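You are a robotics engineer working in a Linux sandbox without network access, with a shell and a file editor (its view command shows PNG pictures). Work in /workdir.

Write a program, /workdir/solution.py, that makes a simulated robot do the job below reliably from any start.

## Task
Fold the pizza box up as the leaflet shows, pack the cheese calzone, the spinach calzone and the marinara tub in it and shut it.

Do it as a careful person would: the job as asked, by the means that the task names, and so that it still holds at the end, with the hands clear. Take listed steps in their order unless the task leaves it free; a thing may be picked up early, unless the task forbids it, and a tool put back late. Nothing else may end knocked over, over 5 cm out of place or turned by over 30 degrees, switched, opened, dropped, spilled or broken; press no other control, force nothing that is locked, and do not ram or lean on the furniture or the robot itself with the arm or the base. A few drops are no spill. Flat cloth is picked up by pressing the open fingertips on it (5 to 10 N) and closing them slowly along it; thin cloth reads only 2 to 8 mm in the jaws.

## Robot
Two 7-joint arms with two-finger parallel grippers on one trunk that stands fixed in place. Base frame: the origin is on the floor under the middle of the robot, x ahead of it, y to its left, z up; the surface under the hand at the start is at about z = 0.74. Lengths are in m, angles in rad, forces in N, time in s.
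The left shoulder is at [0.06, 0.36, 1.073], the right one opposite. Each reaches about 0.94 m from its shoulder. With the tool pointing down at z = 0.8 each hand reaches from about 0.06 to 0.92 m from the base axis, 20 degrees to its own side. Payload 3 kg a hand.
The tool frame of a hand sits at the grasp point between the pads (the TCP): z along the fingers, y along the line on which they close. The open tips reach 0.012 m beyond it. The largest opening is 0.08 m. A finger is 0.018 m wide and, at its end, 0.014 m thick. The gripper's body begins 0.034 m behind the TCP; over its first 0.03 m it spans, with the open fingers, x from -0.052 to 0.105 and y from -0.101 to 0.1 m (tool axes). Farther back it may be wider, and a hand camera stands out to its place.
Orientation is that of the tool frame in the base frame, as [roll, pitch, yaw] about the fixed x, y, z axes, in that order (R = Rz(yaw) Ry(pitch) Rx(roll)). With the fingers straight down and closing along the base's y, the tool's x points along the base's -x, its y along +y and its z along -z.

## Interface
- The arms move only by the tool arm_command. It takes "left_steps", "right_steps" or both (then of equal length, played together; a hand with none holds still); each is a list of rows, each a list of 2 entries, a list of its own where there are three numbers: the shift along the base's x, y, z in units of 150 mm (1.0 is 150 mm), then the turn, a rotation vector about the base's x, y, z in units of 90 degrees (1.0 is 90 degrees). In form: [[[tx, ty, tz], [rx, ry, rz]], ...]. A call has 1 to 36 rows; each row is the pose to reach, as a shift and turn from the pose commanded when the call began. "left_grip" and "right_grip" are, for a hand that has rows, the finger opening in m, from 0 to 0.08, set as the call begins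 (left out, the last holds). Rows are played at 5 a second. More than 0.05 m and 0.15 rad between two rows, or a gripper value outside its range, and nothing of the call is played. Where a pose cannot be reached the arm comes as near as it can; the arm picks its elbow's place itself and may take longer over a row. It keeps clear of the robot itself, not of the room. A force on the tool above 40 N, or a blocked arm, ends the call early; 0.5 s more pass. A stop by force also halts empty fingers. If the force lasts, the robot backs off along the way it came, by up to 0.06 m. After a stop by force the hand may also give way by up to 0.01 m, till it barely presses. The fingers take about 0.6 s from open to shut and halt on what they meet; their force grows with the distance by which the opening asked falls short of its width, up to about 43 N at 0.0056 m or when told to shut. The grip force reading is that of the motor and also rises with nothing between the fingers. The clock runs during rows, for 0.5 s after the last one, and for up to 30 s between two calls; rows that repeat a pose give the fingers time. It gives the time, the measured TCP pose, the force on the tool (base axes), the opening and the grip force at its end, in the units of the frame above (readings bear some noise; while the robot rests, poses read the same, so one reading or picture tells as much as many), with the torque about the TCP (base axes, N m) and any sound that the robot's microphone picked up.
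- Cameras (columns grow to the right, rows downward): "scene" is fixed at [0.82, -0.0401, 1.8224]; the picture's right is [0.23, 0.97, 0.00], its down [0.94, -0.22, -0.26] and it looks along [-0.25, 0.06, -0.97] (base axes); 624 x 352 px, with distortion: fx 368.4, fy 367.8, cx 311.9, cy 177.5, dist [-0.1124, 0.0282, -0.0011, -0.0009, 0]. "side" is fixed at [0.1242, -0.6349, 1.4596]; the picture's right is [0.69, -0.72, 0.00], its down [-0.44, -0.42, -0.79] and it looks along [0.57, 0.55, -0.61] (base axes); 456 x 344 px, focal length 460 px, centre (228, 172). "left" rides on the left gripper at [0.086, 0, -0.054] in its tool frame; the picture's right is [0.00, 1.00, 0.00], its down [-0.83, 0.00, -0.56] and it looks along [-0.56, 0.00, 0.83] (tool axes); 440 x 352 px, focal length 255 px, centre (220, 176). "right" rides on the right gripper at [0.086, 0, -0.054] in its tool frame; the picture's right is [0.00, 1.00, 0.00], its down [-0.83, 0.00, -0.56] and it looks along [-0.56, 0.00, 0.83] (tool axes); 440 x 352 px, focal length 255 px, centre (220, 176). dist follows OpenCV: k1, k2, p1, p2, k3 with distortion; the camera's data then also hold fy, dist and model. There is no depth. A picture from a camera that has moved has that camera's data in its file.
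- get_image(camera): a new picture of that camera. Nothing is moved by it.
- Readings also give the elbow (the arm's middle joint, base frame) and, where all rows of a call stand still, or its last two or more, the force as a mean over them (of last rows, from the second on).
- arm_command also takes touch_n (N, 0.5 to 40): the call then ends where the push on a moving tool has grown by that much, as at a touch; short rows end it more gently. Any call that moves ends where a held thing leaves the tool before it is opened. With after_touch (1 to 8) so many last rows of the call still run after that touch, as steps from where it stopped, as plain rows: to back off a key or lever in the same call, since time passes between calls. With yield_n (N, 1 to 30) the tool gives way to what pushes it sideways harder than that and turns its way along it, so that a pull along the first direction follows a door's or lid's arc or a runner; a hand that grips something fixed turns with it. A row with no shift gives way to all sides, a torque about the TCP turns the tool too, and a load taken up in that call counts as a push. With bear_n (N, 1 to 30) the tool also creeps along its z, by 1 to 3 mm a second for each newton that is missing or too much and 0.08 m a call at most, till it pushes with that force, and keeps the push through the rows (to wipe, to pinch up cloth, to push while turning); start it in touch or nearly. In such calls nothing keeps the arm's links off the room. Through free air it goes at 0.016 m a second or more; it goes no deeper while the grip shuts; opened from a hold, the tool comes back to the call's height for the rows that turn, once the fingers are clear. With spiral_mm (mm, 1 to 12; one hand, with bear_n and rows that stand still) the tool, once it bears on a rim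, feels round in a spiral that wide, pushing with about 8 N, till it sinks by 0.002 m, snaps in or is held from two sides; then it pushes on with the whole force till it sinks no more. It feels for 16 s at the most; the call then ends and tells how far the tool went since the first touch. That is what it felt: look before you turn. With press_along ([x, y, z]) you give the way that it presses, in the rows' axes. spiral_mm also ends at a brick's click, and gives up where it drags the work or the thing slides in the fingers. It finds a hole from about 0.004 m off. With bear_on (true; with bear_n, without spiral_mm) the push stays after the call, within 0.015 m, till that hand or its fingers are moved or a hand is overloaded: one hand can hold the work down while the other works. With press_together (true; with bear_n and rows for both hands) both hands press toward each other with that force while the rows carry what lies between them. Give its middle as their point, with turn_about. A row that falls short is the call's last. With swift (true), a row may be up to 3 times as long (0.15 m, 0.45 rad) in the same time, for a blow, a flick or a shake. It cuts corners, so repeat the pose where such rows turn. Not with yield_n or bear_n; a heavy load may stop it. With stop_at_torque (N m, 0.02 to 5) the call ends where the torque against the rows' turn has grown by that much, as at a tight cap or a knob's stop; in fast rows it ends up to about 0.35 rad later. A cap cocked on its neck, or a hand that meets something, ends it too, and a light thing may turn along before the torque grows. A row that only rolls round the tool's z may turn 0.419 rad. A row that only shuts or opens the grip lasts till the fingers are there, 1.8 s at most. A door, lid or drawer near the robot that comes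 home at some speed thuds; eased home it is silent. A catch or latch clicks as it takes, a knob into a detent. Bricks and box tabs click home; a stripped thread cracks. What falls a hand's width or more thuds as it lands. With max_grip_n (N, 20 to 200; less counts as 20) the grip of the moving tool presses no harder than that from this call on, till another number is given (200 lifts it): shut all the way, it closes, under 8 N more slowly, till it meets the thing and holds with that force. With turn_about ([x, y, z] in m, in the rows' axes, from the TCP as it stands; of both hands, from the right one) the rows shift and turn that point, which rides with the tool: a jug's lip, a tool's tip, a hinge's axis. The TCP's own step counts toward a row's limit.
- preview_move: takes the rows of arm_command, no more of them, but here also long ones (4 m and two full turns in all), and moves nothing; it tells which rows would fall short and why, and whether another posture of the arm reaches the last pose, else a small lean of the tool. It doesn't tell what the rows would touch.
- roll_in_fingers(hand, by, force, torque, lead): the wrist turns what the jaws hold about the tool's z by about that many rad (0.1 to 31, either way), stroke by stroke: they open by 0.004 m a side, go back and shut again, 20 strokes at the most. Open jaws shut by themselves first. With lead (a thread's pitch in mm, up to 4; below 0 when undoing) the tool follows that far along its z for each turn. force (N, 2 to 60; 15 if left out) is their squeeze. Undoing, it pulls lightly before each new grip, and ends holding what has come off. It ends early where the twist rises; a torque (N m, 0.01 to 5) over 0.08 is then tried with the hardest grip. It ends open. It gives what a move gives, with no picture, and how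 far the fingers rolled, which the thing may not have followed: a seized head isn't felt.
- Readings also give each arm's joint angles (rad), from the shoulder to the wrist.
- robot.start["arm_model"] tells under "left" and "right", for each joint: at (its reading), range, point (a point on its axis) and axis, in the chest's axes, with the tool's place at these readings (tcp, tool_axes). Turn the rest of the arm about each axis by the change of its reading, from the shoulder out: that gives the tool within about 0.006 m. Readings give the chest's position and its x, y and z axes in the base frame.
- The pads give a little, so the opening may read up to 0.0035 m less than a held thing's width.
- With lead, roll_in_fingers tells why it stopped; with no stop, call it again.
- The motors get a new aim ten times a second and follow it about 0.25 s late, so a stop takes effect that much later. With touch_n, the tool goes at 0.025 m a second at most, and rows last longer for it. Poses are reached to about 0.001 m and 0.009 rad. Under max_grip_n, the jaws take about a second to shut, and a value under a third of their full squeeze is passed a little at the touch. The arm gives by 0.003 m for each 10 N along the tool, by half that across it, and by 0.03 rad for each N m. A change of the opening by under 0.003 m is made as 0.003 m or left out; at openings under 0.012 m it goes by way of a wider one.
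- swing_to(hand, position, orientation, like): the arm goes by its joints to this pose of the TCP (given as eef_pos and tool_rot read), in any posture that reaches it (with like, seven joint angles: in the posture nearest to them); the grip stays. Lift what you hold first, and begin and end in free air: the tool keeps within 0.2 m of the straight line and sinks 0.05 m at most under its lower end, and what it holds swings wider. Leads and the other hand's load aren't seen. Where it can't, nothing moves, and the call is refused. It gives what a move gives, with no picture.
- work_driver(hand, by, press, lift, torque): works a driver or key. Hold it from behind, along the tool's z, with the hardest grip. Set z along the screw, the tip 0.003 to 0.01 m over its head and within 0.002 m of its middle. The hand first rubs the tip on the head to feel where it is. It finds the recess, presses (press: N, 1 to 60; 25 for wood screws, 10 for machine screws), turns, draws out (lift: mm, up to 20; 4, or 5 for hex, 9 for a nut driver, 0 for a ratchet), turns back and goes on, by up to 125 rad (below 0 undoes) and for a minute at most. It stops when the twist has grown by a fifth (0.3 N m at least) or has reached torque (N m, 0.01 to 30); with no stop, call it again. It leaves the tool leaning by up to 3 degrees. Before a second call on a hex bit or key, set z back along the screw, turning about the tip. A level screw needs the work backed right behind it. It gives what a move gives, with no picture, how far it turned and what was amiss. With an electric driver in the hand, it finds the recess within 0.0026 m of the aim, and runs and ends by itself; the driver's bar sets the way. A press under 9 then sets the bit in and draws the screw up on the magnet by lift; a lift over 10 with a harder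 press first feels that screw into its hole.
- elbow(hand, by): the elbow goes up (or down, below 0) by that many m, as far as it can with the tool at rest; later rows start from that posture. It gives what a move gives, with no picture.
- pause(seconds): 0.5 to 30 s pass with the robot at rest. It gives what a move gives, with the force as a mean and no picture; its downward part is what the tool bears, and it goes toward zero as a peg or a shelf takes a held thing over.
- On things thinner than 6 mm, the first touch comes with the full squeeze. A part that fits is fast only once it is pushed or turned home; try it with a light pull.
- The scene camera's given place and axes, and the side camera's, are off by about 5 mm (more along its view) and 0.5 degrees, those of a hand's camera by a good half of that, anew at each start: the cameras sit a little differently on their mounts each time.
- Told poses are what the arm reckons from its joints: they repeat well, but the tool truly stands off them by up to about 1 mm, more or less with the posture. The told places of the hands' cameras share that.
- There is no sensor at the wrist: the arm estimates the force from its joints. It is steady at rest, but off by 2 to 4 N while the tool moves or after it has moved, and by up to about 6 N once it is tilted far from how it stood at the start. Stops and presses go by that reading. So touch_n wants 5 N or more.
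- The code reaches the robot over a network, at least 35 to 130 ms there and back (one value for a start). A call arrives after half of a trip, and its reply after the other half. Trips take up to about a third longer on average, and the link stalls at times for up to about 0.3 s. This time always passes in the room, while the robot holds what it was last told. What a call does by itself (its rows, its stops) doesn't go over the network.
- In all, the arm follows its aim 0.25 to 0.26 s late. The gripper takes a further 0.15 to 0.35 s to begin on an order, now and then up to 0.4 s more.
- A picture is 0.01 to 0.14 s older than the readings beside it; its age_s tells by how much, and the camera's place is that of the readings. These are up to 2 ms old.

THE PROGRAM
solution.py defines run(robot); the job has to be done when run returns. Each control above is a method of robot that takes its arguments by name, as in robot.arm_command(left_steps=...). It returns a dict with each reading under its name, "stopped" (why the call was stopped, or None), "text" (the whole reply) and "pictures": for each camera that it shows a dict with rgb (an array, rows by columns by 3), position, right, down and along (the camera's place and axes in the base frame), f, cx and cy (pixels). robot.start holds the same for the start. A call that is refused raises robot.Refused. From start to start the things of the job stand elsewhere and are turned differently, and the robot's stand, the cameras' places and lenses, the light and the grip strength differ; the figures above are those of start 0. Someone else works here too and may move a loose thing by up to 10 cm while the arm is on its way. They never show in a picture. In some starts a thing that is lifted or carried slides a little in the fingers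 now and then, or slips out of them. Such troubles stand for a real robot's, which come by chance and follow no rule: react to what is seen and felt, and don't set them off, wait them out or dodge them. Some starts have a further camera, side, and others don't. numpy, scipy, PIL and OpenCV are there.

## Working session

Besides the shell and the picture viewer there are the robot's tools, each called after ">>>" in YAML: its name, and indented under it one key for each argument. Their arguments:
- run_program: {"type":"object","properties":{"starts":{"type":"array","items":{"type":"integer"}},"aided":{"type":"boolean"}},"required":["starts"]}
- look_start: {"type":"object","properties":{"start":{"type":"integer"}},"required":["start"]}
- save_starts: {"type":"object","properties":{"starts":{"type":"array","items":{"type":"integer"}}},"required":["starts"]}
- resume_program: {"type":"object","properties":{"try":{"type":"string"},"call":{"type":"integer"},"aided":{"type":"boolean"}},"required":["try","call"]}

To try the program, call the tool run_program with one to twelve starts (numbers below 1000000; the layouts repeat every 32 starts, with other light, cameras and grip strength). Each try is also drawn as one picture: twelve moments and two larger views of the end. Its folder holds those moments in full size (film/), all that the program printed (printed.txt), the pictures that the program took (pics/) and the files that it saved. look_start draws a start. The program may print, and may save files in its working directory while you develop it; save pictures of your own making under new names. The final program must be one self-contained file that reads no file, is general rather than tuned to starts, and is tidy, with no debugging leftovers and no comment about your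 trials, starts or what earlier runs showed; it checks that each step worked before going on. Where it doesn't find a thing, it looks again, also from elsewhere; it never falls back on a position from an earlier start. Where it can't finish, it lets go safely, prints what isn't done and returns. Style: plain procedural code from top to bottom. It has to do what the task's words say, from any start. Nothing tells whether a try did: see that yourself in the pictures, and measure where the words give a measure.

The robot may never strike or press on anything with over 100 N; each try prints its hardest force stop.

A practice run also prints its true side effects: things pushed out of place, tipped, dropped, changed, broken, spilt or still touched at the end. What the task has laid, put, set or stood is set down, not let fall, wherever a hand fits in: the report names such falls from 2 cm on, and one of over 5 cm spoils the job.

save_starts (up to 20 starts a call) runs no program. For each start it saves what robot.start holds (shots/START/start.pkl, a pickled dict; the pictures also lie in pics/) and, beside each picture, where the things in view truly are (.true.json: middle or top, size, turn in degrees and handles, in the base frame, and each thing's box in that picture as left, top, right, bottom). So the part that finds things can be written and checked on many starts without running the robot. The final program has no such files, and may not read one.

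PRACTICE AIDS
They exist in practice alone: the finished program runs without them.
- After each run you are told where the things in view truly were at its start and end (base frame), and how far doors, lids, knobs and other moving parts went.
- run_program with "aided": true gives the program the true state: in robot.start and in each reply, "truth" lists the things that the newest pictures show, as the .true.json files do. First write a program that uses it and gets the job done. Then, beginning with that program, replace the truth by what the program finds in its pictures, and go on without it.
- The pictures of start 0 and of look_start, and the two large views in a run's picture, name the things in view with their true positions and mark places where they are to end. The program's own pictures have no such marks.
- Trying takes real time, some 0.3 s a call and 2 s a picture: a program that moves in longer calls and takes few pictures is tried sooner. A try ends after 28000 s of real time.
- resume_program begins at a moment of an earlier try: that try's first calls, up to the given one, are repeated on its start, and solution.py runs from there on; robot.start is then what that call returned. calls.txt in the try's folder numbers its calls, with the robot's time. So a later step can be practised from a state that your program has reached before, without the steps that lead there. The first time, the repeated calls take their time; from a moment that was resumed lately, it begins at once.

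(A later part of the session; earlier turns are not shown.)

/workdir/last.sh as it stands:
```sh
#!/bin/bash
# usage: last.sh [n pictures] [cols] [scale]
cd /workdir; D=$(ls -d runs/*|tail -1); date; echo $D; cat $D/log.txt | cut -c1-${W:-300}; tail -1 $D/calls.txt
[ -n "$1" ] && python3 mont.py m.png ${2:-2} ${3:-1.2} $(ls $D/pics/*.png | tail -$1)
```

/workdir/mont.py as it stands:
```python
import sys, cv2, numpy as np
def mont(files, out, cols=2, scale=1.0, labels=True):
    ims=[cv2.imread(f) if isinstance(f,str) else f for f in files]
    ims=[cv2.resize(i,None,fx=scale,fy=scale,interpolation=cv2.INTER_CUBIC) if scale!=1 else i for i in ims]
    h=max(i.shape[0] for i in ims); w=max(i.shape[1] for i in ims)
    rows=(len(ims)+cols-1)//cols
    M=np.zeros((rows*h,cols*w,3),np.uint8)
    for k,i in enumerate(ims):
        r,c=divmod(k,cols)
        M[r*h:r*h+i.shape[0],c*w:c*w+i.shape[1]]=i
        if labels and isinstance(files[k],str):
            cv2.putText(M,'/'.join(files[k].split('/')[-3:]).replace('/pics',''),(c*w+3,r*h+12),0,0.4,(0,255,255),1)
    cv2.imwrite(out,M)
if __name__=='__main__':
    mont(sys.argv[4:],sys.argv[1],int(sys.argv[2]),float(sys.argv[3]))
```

```bash
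cd /workdir; W=420 ./last.sh 6 3 1.0
```

```text
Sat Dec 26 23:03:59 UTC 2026
runs/028_start27
[1] look {'lid flap': -2.9, 'back wall': 37.0, 'Rback': 85.3, 'Lback': 118.3, 'lid': 10.9, 'Rside': 89.4, 'Lside': 88.9, 'Llid wing': 0.8, 'inner wall': 93.8, 'front wall': 89.5} [([0.527, -0.094, 0.742], 158.0, 1)]
[2]  L(4.2 -86.8 20.5) F(-2.7 -1.9 5.8) op0.0/21.9 T(-0.0 -3.4 0.1) r(0.1 -285.3 191.5) F(2.6 0.4 -4.6) op2.5/32.3 T(-1.5 -3.2 -3.6)  
[3] look {'lid flap': -2.2, 'back wall': 37.4, 'Rback': 85.3, 'Lback': 115.5, 'lid': 9.6, 'Rside': 89.4, 'Lside': 88.8, 'Llid wing': 0.8, 'inner wall': 93.8, 'front wall': 89.5} [([0.531, -0.094, 0.743], 158.0, 1)]
[4]  L(6.0 -1.5 24.0) F(1.6 -3.9 8.8) op0.0/22.6 T(-1.4 1.2 3.9) r(-1.2 -284.0 190.8) F(-0.5 2.5 -4.5) op2.7/31.8 T(-0.5 -0.4 0.0)  
[5]  L(5.7 -0.5 24.5) F(-0.4 -0.9 4.8) op0.0/22.1 T(0.6 -1.6 0.7) r(-1.3 -283.0 190.1) F(-0.1 -0.4 -2.3) op2.5/32.1 T(-1.5 -0.5 0.0) stopped in row 1 (left hand): touch  
[6]  L(5.6 -0.5 21.7) F(-2.0 -3.1 12.1) op0.0/22.5 T(1.8 1.1 1.8) r(-2.2 -281.2 188.7) F(0.3 3.9 -6.4) op2.5/32.4 T(-1.7 0.3 -1.8)  
[7] look {'lid flap': 1.7, 'Rside': 88.8, 'Rback': 84.1, 'back wall': 34.6, 'Lside': 88.8, 'inner wall': 94.0, 'Lback': 84.1, 'front wall': 89.5, 'lid': 7.3, 'Lfront': 89.6, 'Llid wing': 0.8} [([0.544, -0.085, 0.748], 157.0, 3)]
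[8]  l(6.7 0.7 20.6) F(1.0 -2.0 8.4) op0.0/21.5 T(-0.4 -2.1 0.6) R(-0.3 -193.3 250.8) F(-0.9 -2.1 -5.3) op2.7/32.0 T(0.9 -1.3 -3.1)  
[9] look {'lid flap': 2.6, 'Rside': 88.8, 'Rback': 86.9, 'back wall': 57.0, 'Lside': 88.8, 'inner wall': 94.0, 'Lback': 86.9, 'front wall': 89.5, 'lid': 9.6, 'Lfront': 89.6, 'Llid wing': 0.8} [([0.545, -0.084, 0.748], 158.0, 4)]
[10]  l(6.0 2.0 20.6) F(-2.1 1.6 10.8) op0.0/22.0 T(-1.1 -2.6 1.0) R(0.8 -108.7 272.0) F(1.9 -4.1 2.8) op2.7/32.0 T(2.3 1.2 -5.8)  ['right hand SHORT: row 3 (row 3: the arm would meet the other arm; short by 0.017 m and 0.07 rad)']
[11] look {'lid flap': 2.7, 'Rside': 88.8, 'back wall': 72.0, 'Rback': 88.2, 'inner wall': 94.0, 'Lside': 88.8, 'Lback': 88.2, 'front wall': 89.5, 'lid': 15.0, 'Lfront': 89.6, 'Llid wing': 0.8} [([0.545, -0.082, 0.748], 159.0, 4)]
[12]  l(4.9 1.5 20.4) F(-4.4 1.9 10.7) op0.0/22.5 T(-0.8 -2.2 0.4) R(0.9 -108.9 271.6) F(2.3 -4.0 1.7) op2.7/32.1 T(2.5 -0.2 -5.9)  ['right hand SHORT: row 1 (row 1: the arm would meet the other arm; short by 0.017 m and 0.07 rad)']
[13] look {'lid flap': 2.5, 'Rside': 88.9, 'back wall': 72.2, 'Rback': 88.2, 'Lside': 88.9, 'inner wall': 94.0, 'Lback': 88.2, 'front wall': 89.5, 'lid': 15.1, 'Lfront': 89.6, 'Llid wing': 0.8} [([0.544, -0.082, 0.748], 159.0, 4)]
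[14]  L(4.9 1.5 20.4) F(-4.4 1.7 10.8) op0.0/22.4 T(-0.6 -2.4 0.3) r(0.9 -108.9 271.6) F(2.3 -4.0 1.7) op2.7/32.1 T(2.4 -0.3 -5.9)  ['left hand SHORT: row 1 (row 1: the arm would meet the other arm; short by 0.033 m and 0.0 rad)']
[15]  L(-16.9 -17.5 20.5) F(-10.2 -0.8 11.8) op33.4/0.0 T(1.2 -2.6 -0.7) r(-15.9 -126.0 271.9) F(4.3 -3.3 1.2) op2.9/32.3 T(2.1 -2.3 -4.7)  ['left hand SHORT: row 1 (row 1: the arm would meet the other arm; short by 0.013 m and 0.122 rad)']
[16]  L(2.7 93.2 32.5) F(-1.5 -4.3 10.6) op35.7/1.5 T(-0.1 -0.6 -2.1) r(-18.0 -125.7 268.5) F(0.8 0.7 -5.8) op2.7/31.8 T(2.2 -1.8 -1.3)  
[17]  L(3.6 92.3 34.1) F(-1.4 -4.3 12.7) op0.0/24.8 T(-1.3 -1.3 0.0) r(-18.2 -125.6 267.4) F(0.4 2.7 -8.0) op2.7/32.1 T(2.9 0.8 -1.2)  
[18] look {'lid flap': 25.3, 'Lside': 88.9, 'inner wall': 94.2, 'front wall': 89.5, 'Rside': 89.0, 'Lfront': 89.6, 'Lback': 86.2, 'back wall': 49.5, 'Rback': 86.3, 'lid': 5.9, 'Llid wing': 0.8} [([0.57, 0.003, 0.759], 160.0, 8)]
[19]  l(2.9 95.2 30.4) F(0.3 -1.3 3.6) op0.0/25.0 T(-0.5 -0.7 -0.6) R(-1.4 -217.9 190.8) F(1.5 0.1 -2.5) op2.5/31.9 T(-0.0 0.9 -3.2)  
[20] look {'lid flap': 114.3, 'inner wall': 94.2, 'front wall': 89.5, 'Lfront': 89.6, 'lid': 4.8, 'Lside': 88.8, 'Rside': 88.8, 'Llid wing': 0.8, 'Lback': 83.3, 'Rback': 83.3} [([0.545, -0.056, 0.752], 160.0, 6)]
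[21] look {'lid flap': 114.3, 'inner wall': 94.2, 'front wall': 89.5, 'Lfront': 89.6, 'lid': 4.6, 'Lside': 88.9, 'Rside': 88.9, 'Llid wing': 0.8, 'Lback': 83.5, 'Rback': 83.5} [([0.544, -0.056, 0.752], 160.0, 6)]
[22]  l(2.9 95.2 30.4) F(1.9 0.6 2.8) op0.0/25.3 T(0.4 -0.0 1.5) R(-2.0 -239.1 209.3) F(-0.1 -0.6 -0.9) op2.7/32.2 T(0.9 2.8 -0.1)  
[23]  l(2.8 95.3 30.4) F(1.8 1.1 2.5) op0.0/25.2 T(0.0 0.5 1.4) R(-1.6 -238.9 209.4) F(-0.1 -1.0 -0.7) op39.7/0.1 T(0.6 0.9 -1.5)  
[24]  l(2.9 95.2 30.3) F(2.0 0.8 1.7) op0.0/25.4 T(0.4 1.0 0.9) R(-2.1 -219.8 272.9) F(-1.0 -0.6 -3.1) op39.7/0.0 T(-0.8 -0.2 -2.3)  
[25] look {'inner wall': 94.2, 'front wall': 89.5, 'wall top': 85.0, 'Lfront': 89.6, 'Lside': 88.9, 'Rside': 88.9, 'Lback': 80.1, 'Rback': 80.1, 'lid flap': 65.2, 'back wall': 20.3, 'lid': 0.6} [([0.549, -0.052, 0.741], 160.0, 0)]
1 every row is in reach
[(array([-0.3542,  0.8663, -0.0092,  1.6818,  0.7462,  1.7597, -0.9094]), np.float64(8.586946245369058e-06), np.float64(0.8616265491032274)), (array([-0.0519,  0.4597, -0.1678,  2.1189,  0.7006,  1.1556, -1.5102]), np.float64(3.496641570167286e-06), np.float64(0.9179815454675411)), (array([-0.0072,  0.2032,  0.0358,  2.5381,  1.4255,  0.3166, -2.6855]), np.float64(6.377908894517366e-05), np.float64(0.4987366866159237
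-1 right hand would fall short: row 1, 2, 3, 4, 5 (row 1: joint 4 at its end (1 is at the shoulder); short by 0.118 m and 0.75 rad; another posture of the arm reaches the last pose)
[(array([-1.2548,  0.5734,  0.5848,  3.0369,  2.2303,  1.2958, -2.3949]), np.float64(0.05618247695532634), np.float64(0.0)), (array([-0.0907, -0.1291,  0.3112,  3.0063,  2.7622,  0.4733, -0.968 ]), np.float64(0.00012649858006608442), np.float64(0.030545136347729596)), (array([ 0.1475, -0.0637, -0.0781,  2.8838,  1.0273,  0.5546,  1.2027]), np.float64(5.212932104482362e-05), np.float64(0.1530575749798233))]
282 627.5 s preview_move
```

View /workdir/m.png

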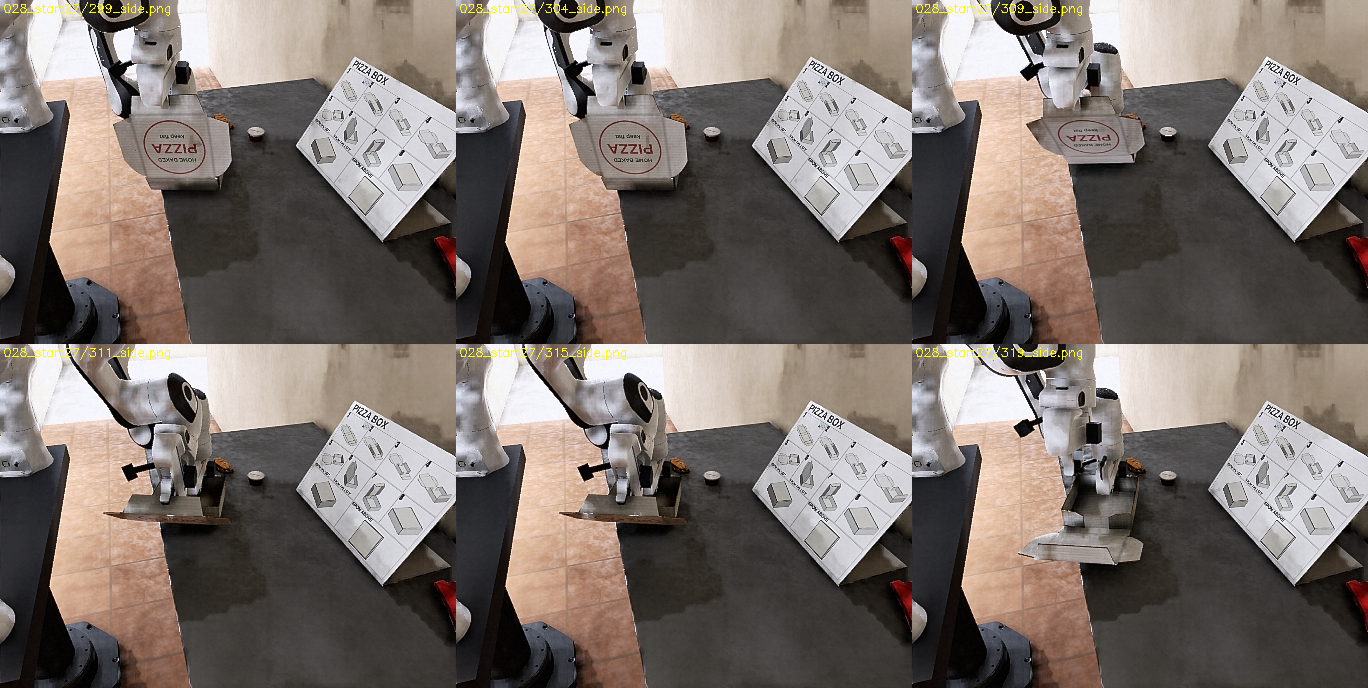

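```bash
cd /workdir
grep -l "12[0-9]\.[0-9]" runs/01*/log.txt; for r in 014 015 016 017; do echo $r; grep -h look runs/${r}*/log.txt | cut -c1-90 | head -24; done
```

```text
runs/012_start27/log.txt
runs/013_start27/log.txt
runs/015_start27/log.txt
runs/016_start27/log.txt
runs/018_start27/log.txt
014
[7] look {'right side': 12.4} [([0.572, -0.169, 0.741], -179.0, 0)]
[9] look {'right side': 20.7} [([0.575, -0.169, 0.741], -179.0, 0)]
[11] look {'right side': 4.8} [([0.58, -0.169, 0.741], -179.0, 0)]
[13] look {'right side': 4.8} [([0.579, -0.169, 0.741], -179.0, 0)]
[16] look {'right side': 4.8} [([0.579, -0.169, 0.741], -179.0, 0)]
[20] look {'right side': 4.8} [([0.579, -0.169, 0.741], -179.0, 0)]
[22] look {'right side': 4.8} [([0.579, -0.169, 0.741], -179.0, 0)]
[24] look {'right side': 4.8} [([0.579, -0.169, 0.741], -179.0, 0)]
[25] look {'right side': 4.8} [([0.579, -0.169, 0.741], -179.0, 0)]
[28] look {'right side': 4.8} [([0.579, -0.169, 0.741], -179.0, 0)]
[30] look {'right side': 4.8} [([0.579, -0.169, 0.741], -179.0, 0)]
[31] look {'right side': 4.8} [([0.579, -0.169, 0.741], -179.0, 0)]
[34] look {'right side': 4.8} [([0.579, -0.169, 0.741], -179.0, 0)]
[36] look {'right side': 4.8} [([0.579, -0.169, 0.741], -179.0, 0)]
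[38] look {'right side': 4.8} [([0.579, -0.169, 0.741], -179.0, 0)]
[39] look {'right side': 4.8} [([0.579, -0.169, 0.741], -179.0, 0)]
015
[8] look {} [([0.556, -0.171, 0.742], -179.0, 0)]
[11] look {} [([0.556, -0.171, 0.742], -179.0, 0)]
[16] look {'right side': 23.1, 'left side': 1.2} [([0.56, -0.171, 0.742], -179.0, 0)]
[18] look {'right side': 58.0, 'left side': 1.1} [([0.559, -0.171, 0.742], -179.0, 0)]
[20] look {'right side': 88.6, 'left side': 1.0} [([0.558, -0.171, 0.741], -179.0, 0)]
[23] look {'right side': 43.5, 'left side': 1.0} [([0.568, -0.171, 0.742], -179.0, 0)]
[26] look {'right side': 54.6, 'left side': 1.0} [([0.585, -0.173, 0.741], -179.0, 0)]
[29] look {'right side': 43.1, 'left side': 1.0} [([0.585, -0.174, 0.741], -179.0, 0)]
[32] look {'right side': 15.0, 'back wall': 1.0, 'right lid wing': 0.6, 'left side': 0.9} 
[35] look {'right side': 31.4, 'right lid wing': 0.6, 'left side': 0.9} [([0.607, -0.169, 
[38] look {'right side': 24.5, 'right lid wing': 0.6, 'left side': 0.9} [([0.61, -0.168, 0
[41] look {'right side': 31.4, 'right lid wing': 0.6, 'left side': 0.9} [([0.604, -0.168, 
[44] look {'right side': 28.0, 'right lid wing': 0.6, 'left side': 0.8} [([0.607, -0.17, 0
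[46] look {'right side': 31.4, 'right lid wing': 0.6, 'left side': 0.8} [([0.607, -0.17, 0
[48] look {'right side': 31.4, 'right lid wing': 0.6, 'left side': 0.8} [([0.607, -0.17, 0
[50] look {'right side': 31.4, 'right lid wing': 0.6, 'left side': 0.8} [([0.607, -0.17, 0
[53] look {'right side': 27.3, 'right lid wing': 0.6, 'left side': 0.8} [([0.627, -0.169, 
[59] look {'right side': 31.4, 'left side': 0.8, 'right lid wing': 0.6} [([0.627, -0.169, 
[61] look {'right side': 31.4, 'left side': 0.8} [([0.627, -0.169, 0.742], -178.0, 0)]
[64] look {'right side': 31.4, 'left side': 0.8} [([0.627, -0.169, 0.742], -178.0, 0)]
[67] look {'right side': 31.4, 'left side': 0.8} [([0.627, -0.169, 0.742], -178.0, 0)]
[70] look {'right side': 31.4, 'left side': 0.8} [([0.627, -0.169, 0.742], -178.0, 0)]
[74] look {'right side': 31.4, 'left side': 0.8} [([0.627, -0.169, 0.742], -178.0, 0)]
[75] look {'right side': 31.4, 'left side': 0.8} [([0.627, -0.169, 0.742], -178.0, 0)]
016
[4] look {'right side': 49.4, 'left side': 1.0} [([0.557, -0.17, 0.741], -179.0, 0)]
[9] look {'right side': 121.2, 'left side': 0.9} [([0.558, -0.168, 0.742], -179.0, 0)]
[13] look {'right side': 50.0, 'left side': 0.9} [([0.555, -0.171, 0.741], -179.0, 0)]
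[18] look {'right side': 121.2, 'left side': 0.9} [([0.557, -0.169, 0.742], -179.0, 0)]
[22] look {'right side': 57.4, 'left side': 0.8} [([0.552, -0.17, 0.741], -179.0, 0)]
[35] look {'right side': 57.4, 'left side': 0.8, 'left back ear': 0.5} [([0.549, -0.172, 0
[36] look {'right side': 57.4, 'left side': 0.8, 'left back ear': 0.5} [([0.549, -0.172, 0
017
[4] look {'right side': 51.3, 'left side': 0.9} [([0.557, -0.17, 0.741], -179.0, 0)]
[12] look {'right side': 57.5, 'left side': 0.7} [([0.554, -0.17, 0.741], -179.0, 0)]
[22] look {'right side': 57.5, 'left side': 0.7} [([0.554, -0.17, 0.741], -179.0, 0)]
[24] look {'left side': 0.7, 'right side': 57.5} [([0.554, -0.17, 0.741], -179.0, 0)]
[26] look {'left side': 0.7, 'right side': 57.5} [([0.554, -0.17, 0.741], -179.0, 0)]
[29] look {'left side': 0.7, 'right side': 57.5} [([0.554, -0.17, 0.741], -179.0, 0)]
[30] look {'left side': 0.7, 'right side': 57.5} [([0.554, -0.17, 0.741], -179.0, 0)]
[33] look {'right side': 57.5, 'left side': 0.7} [([0.554, -0.17, 0.741], -179.0, 0)]
[34] look {'right side': 57.5, 'left side': 0.7} [([0.554, -0.17, 0.741], -179.0, 0)]
[35] look {'right side': 57.5, 'left side': 0.7} [([0.554, -0.17, 0.741], -179.0, 0)]
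```

```bash
cd /workdir; ls; cat lib0.py
```

```text
e1.py
kin.py
last.sh
lib0.py
m.png
mont.py
pics
runs
shots
solution.py
stageABC.py
stageD.py
stageE.py
stageF0.py
stageF1.py
stageG.py
start0
t1.py
vis.py
import numpy as np, cv2, json, pickle
from scipy.spatial.transform import Rotation as Rot
np.set_printoptions(precision=4, suppress=True, linewidth=160)
S={}
A=np.array
def log(*a):
    print(*a,file=open('log.txt','a'))
def fmt(v): return '('+' '.join('%.1f'%x for x in v)+')'
def init(robot):
    S['robot']=robot; S['last']=robot.start; S['cmd']={}; S['T']={}; S['n']=0
    for h in ('left','right'):
        S['cmd'][h]=pose(h)
    note(robot.start)
def note(r):
    for t in r.get('truth',[]): S['T'][t['name']]=t
def pose(h):
    r=S['last']
    return np.array(r[h+'_eef_pos'],float), Rot.from_euler('xyz',r[h+'_tool_rot']).as_matrix()
DOWN=np.diag([-1.,1,-1])
def rot(ax,deg): 
    ax=np.array(ax,float); return Rot.from_rotvec(ax/np.linalg.norm(ax)*np.radians(deg)).as_matrix()
def RX(d): return rot([1,0,0],d)
def RY(d): return rot([0,1,0],d)
def RZ(d): return rot([0,0,1],d)
def setbox():
    b=S['T']['pizza box']; c=A(b['centre']); y=b['yaw']+180
    S['o']=A([c[0],c[1],0.74]); S['R']=RZ(y)
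def W(p,R=None):
    q=S['o']+S['R']@(A(p,float)/1000)
    return q if R is None else (q,S['R']@R)
def B(h):
    p,R=pose(h); return (S['R'].T@(p-S['o'])*1000).round(1)
def F(h): return (S['R'].T@A(S['last'][h+'_contact_force'])).round(1)
def ang(R0,R1): return np.linalg.norm(Rot.from_matrix(R1@R0.T).as_rotvec())
def play(paths,step=0.04,astep=0.14,tag='',**kw):
    n=max(len(v) for v in paths.values()); seq={h:[] for h in paths}; cur={h:S['cmd'][h] for h in paths}
    for k in range(n):
        tg={h:v[min(k,len(v)-1)] for h,v in paths.items()}
        m=int(max([1]+[np.ceil(max(np.linalg.norm(tg[h][0]-cur[h][0])/step,ang(cur[h][1],tg[h][1])/astep)) for h in paths]))
        for h in paths:
            p0,R0=cur[h]; p,R=tg[h]; rv=Rot.from_matrix(R@R0.T).as_rotvec()
            seq[h]+=[(p0+(p-p0)*j/m,Rot.from_rotvec(rv*j/m).as_matrix()@R0) for j in range(1,m+1)]
        cur=tg
    N=len(next(iter(seq.values())))
    for i in range(0,N,36):
        args={}
        for h in paths:
            p0,R0=S['cmd'][h]
            args[h+'_steps']=[[((p-p0)/0.15).tolist(),(Rot.from_matrix(R@R0.T).as_rotvec()/(np.pi/2)).tolist()] for p,R in seq[h][i:i+36]]
        r=S['robot'].arm_command(**args,**kw); S['last']=r; S['n']+=1
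        extra=[l.replace('out of reach, approached as far as the arm can','SHORT') for l in r['text'].split('\n') if not l.startswith(('t:','left_','right_','chest','stops so far','left joints','right joints'))]
        print(S['n'],r['text'],file=open('full.txt','a'))
        for h in paths:
            tgt=seq[h][min(i+35,N-1)]; m=pose(h); err=np.linalg.norm(m[0]-tgt[0])
            S['cmd'][h]=m if (r['stopped'] or 'bear_n' in kw or 'yield_n' in kw or err>0.004+0.0005*np.linalg.norm(F(h))) else tgt
        log(f"[{S['n']}] {tag}",*[f"{h[0].upper() if h in paths else h[0]}{fmt(B(h))} F{fmt(F(h))} op{r[h+'_opening']*1000:.1f}/{r[h+'_finger_force']} T{fmt(10*S['R'].T@A(r[h+'_ft_torque']))}" for h in ('left','right') if h in paths or S.get('both')],(r['stopped'] or '')[:60].replace('the force on the tool changed','touch'),[e[:150] for e in extra if e!=r['stopped']] or '')
        if r['stopped']: break
    return r
def move(h,pR,**kw): return play({h:[pR]},**kw)
def look(cam='side'):
    r=S['robot'].get_image(camera=cam); note(r); S['n']+=1
    log(f"[{S['n']}] look",{t['name'][10:].replace("right ","R").replace("left ","L").replace(" ear",""):t['now'] for t in r.get('truth',[]) if 'now' in t and abs(t['now'])>0.4},[(t['centre'],t['yaw'],t['tilt']) for t in r.get('truth',[]) if t['name']=='pizza box'])
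    return r
def HP(s,a,r,Y,psi=0,sg=1,off=0,dz=0,X0=91.5):
    a=np.radians(a);psi=np.radians(psi)
    u=A([s*np.cos(a),0,np.sin(a)]);n=A([-s*np.sin(a),0,np.cos(a)])
    z=-(u*np.cos(psi)+A([0,1,0])*np.sin(psi));y=sg*n
    return W(A([s*X0,Y,1.5+dz])+u*r+n*off,np.c_[np.cross(y,z),y,z])
def about(pose_,pt,ax,deg):
    p,R=pose_; c=W(pt); Q=rot(S['R']@A(ax,float),deg)
    return c+Q@(p-c),Q@R
def grip(h,w,n=2,**kw): return play({h:[S['cmd'][h]]*n},**{h+'_grip':w},**kw)
def up(h,dz,**kw):
    p,R=S['cmd'][h]; return move(h,(p+[0,0,dz/1000],R),**kw)
def hold(t):
    while t>0: S['last']=S['robot'].pause(seconds=min(t,30)); t-=30
def now(k): return S['T']['pizza box '+k]['now']
PARK={'left':(A([0.42,0.45,1.05]),DOWN),'right':(A([0.42,-0.6,1.05]),DOWN)}
def park(h):
    p,R=S['cmd'][h]; play({h:[(A([p[0],p[1],max(p[2],0.93)]),R),(PARK[h][0],S.get('pk'+h,RZ(-60 if h=='left' else 60)@DOWN))]},tag='park')
def arc(h,s,a,b,Y,r=37,dz=0,psi=0,**kw): return play({h:[HP(s,x,r,Y,psi,dz=dz) for x in np.linspace(a,b,int(abs(a-b)/7)+2)[1:]]},tag=f'a{b}',**kw)
def fork(h,s,Y,d=25):
    m=52*(1-np.cos(np.radians(d))); w=2*52*np.sin(np.radians(d))+18
    move(h,HP(s,d,37-m-2,Y),step=0.015,touch_n=10,**{h+'_grip':w/1000})
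    move(h,HP(s,d,37-m,Y,off=4))
    grip(h,0.02); move(h,HP(s,d,36,Y)); grip(h,0,3)
def ear(h,s,e,t):
    Y=122*e; a=57
    play({h:[HP(s,a,95,Y),HP(s,a,65,Y)]},**{h+'_grip':0.04}); move(h,HP(s,a,39,Y),step=0.015); grip(h,0,3)
    def P(a,b):
        u=A([s*np.cos(np.radians(a)),0,np.sin(np.radians(a))])
        return about(HP(s,a,39,Y,dz=0.5),[s*91.5,93.2*e,2],u,b*s*e)
    play({h:[P(x,0) for x in np.linspace(a,84,5)]+[P(84,x) for x in np.linspace(0,108,16)]},tag='ear'); look(h); hold(t); look(h)
    play({h:[P(84-27*k,108-53*k) for k in np.linspace(0,1,9)]}); grip(h,0.03)
    p,R=S['cmd'][h]; move(h,(p-R[:,2]*0.06,R)); look(h); setbox()
def frame(z,y):
    z=A(z,float); z/=np.linalg.norm(z); y=A(y,float); y=y-z*(y@z); y/=np.linalg.norm(y); return np.c_[np.cross(y,z),y,z]
def cs(d): return np.cos(np.radians(d)),np.sin(np.radians(d))
def short(r=None):
    pass

def rows(h,poses):
    p0,R0=S['cmd'][h]
    return [[((p-p0)/0.15).tolist(),(Rot.from_matrix(R@R0.T).as_rotvec()/(np.pi/2)).tolist()] for p,R in poses]
def prev(h,poses):
    return S['robot'].preview_move(**{h+'_steps':rows(h,poses)})['text']
def lean(lam,cam):
    # fingers close along box X; camera toward cam*Y; hand leans toward the camera side by lam
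    c,s=cs(lam); R=frame([0,-cam*s,-c],[1,0,0])
    return R if R[1,0]*cam>0 else frame([0,-cam*s,-c],[-1,0,0])
AM=pickle.load(open('/workdir/shots/27/start.pkl','rb'))['arm_model']
def rv_(ax,t):
    K=A([[0,-ax[2],ax[1]],[ax[2],0,-ax[0]],[-ax[1],ax[0],0]]); return np.eye(3)+np.sin(t)*K+(1-np.cos(t))*K@K
def fk(h,q):
    m=AM[h]; R=np.eye(3); p=np.zeros(3); P=[];X=[]
    for i in range(7):
        a=A(m['axis'][i]); a=a/np.linalg.norm(a); c=A(m['point'][i])
        P.append(R@c+p+[0,0,1.073]); X.append(R@a)
        Q=rv_(a,q[i]-m['at'][i]); p=p+R@(c-Q@c); R=R@Q
    return R@A(m['tcp'])+p+[0,0,1.073], R@A(m['tool_axes']).T, A(P),A(X)
def ik(h,p,R,q0,it=150):
    m=AM[h]; lo,hi=A(m['range']).T; q=A(q0,float); mid=(lo+hi)/2
    for _ in range(it):
        t,T,P,X=fk(h,q); e=np.r_[p-t,0.3*Rot.from_matrix(R@T.T).as_rotvec()]
        J=np.vstack([np.cross(X,t-P).T,0.3*X.T]); Ji=J.T@np.linalg.inv(J@J.T+1e-4*np.eye(6))
        g=-((q-mid)/(hi-lo)*2)**3*0.1
        d=Ji@e; d*=min(1,0.3/(np.abs(d).max()+1e-9)); d+=(np.eye(7)-Ji@J)@g
        q=np.clip(q+d,lo,hi)
        if np.abs(d).max()<2e-3: break
    t,T,P,X=fk(h,q); err=np.linalg.norm(p-t)+0.3*np.linalg.norm(Rot.from_matrix(R@T.T).as_rotvec())
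    return q,err,np.minimum(q-lo,hi-q).min()
def best(h,p,R):
    c=[ik(h,p,R,[0.2,0.1,0.1,2.0,0,1.1,q7]) for q7 in (-2.8,-0.8,1.2)]
    return max(c,key=lambda c:c[2]-50*c[1])
def swing(h,pR):
    p,R=pR; q,e,m=best(h,p,R)
    r=S['robot'].swing_to(hand=h,position=p.tolist(),orientation=Rot.from_matrix(R).as_euler('xyz').tolist(),like=q.tolist())
    S['last']=r; S['cmd'][h]=pose(h); S['n']+=1
    log(f"[{S['n']}] swing",h,fmt(B(h)),'want',q.round(2),'got',A(r[h+'_joint angles']).round(2),r['stopped'] or '')
def lidf(phi,lam=0):
    c,s=cs(phi); H=A([0,-96.6-52.9*c,1.5+52.9*s]); c,s=cs(phi+lam)
    return H,A([0,-c,s]),A([0,s,c])
def FP(phi,lam,f,r=33,X=0):
    H,s,n=lidf(phi,lam); c,si=cs(f); d=c*s+si*n; m=c*n-si*s
    return W(H+183.1*s+r*d+[X,0,0],frame(-d,m))
def WP(side,phi,lam,a,t=30,sl=146,psi=45,back=0):
    H,s,n=lidf(phi,lam); c,si=cs(a); e=A([side,0,0]); d=c*e+si*n; m=c*n-si*e; cp,sp=cs(psi); u=cp*d+sp*s
    return W(H+87*e+sl*s+t*d+back*u,frame(-u,m))
def rebox(o,yaw): S['o']=A([o[0],o[1],0.74]); S['R']=RZ(yaw)
def yawnow(): return np.degrees(np.arctan2(S['R'][1,0],S['R'][0,0]))
```

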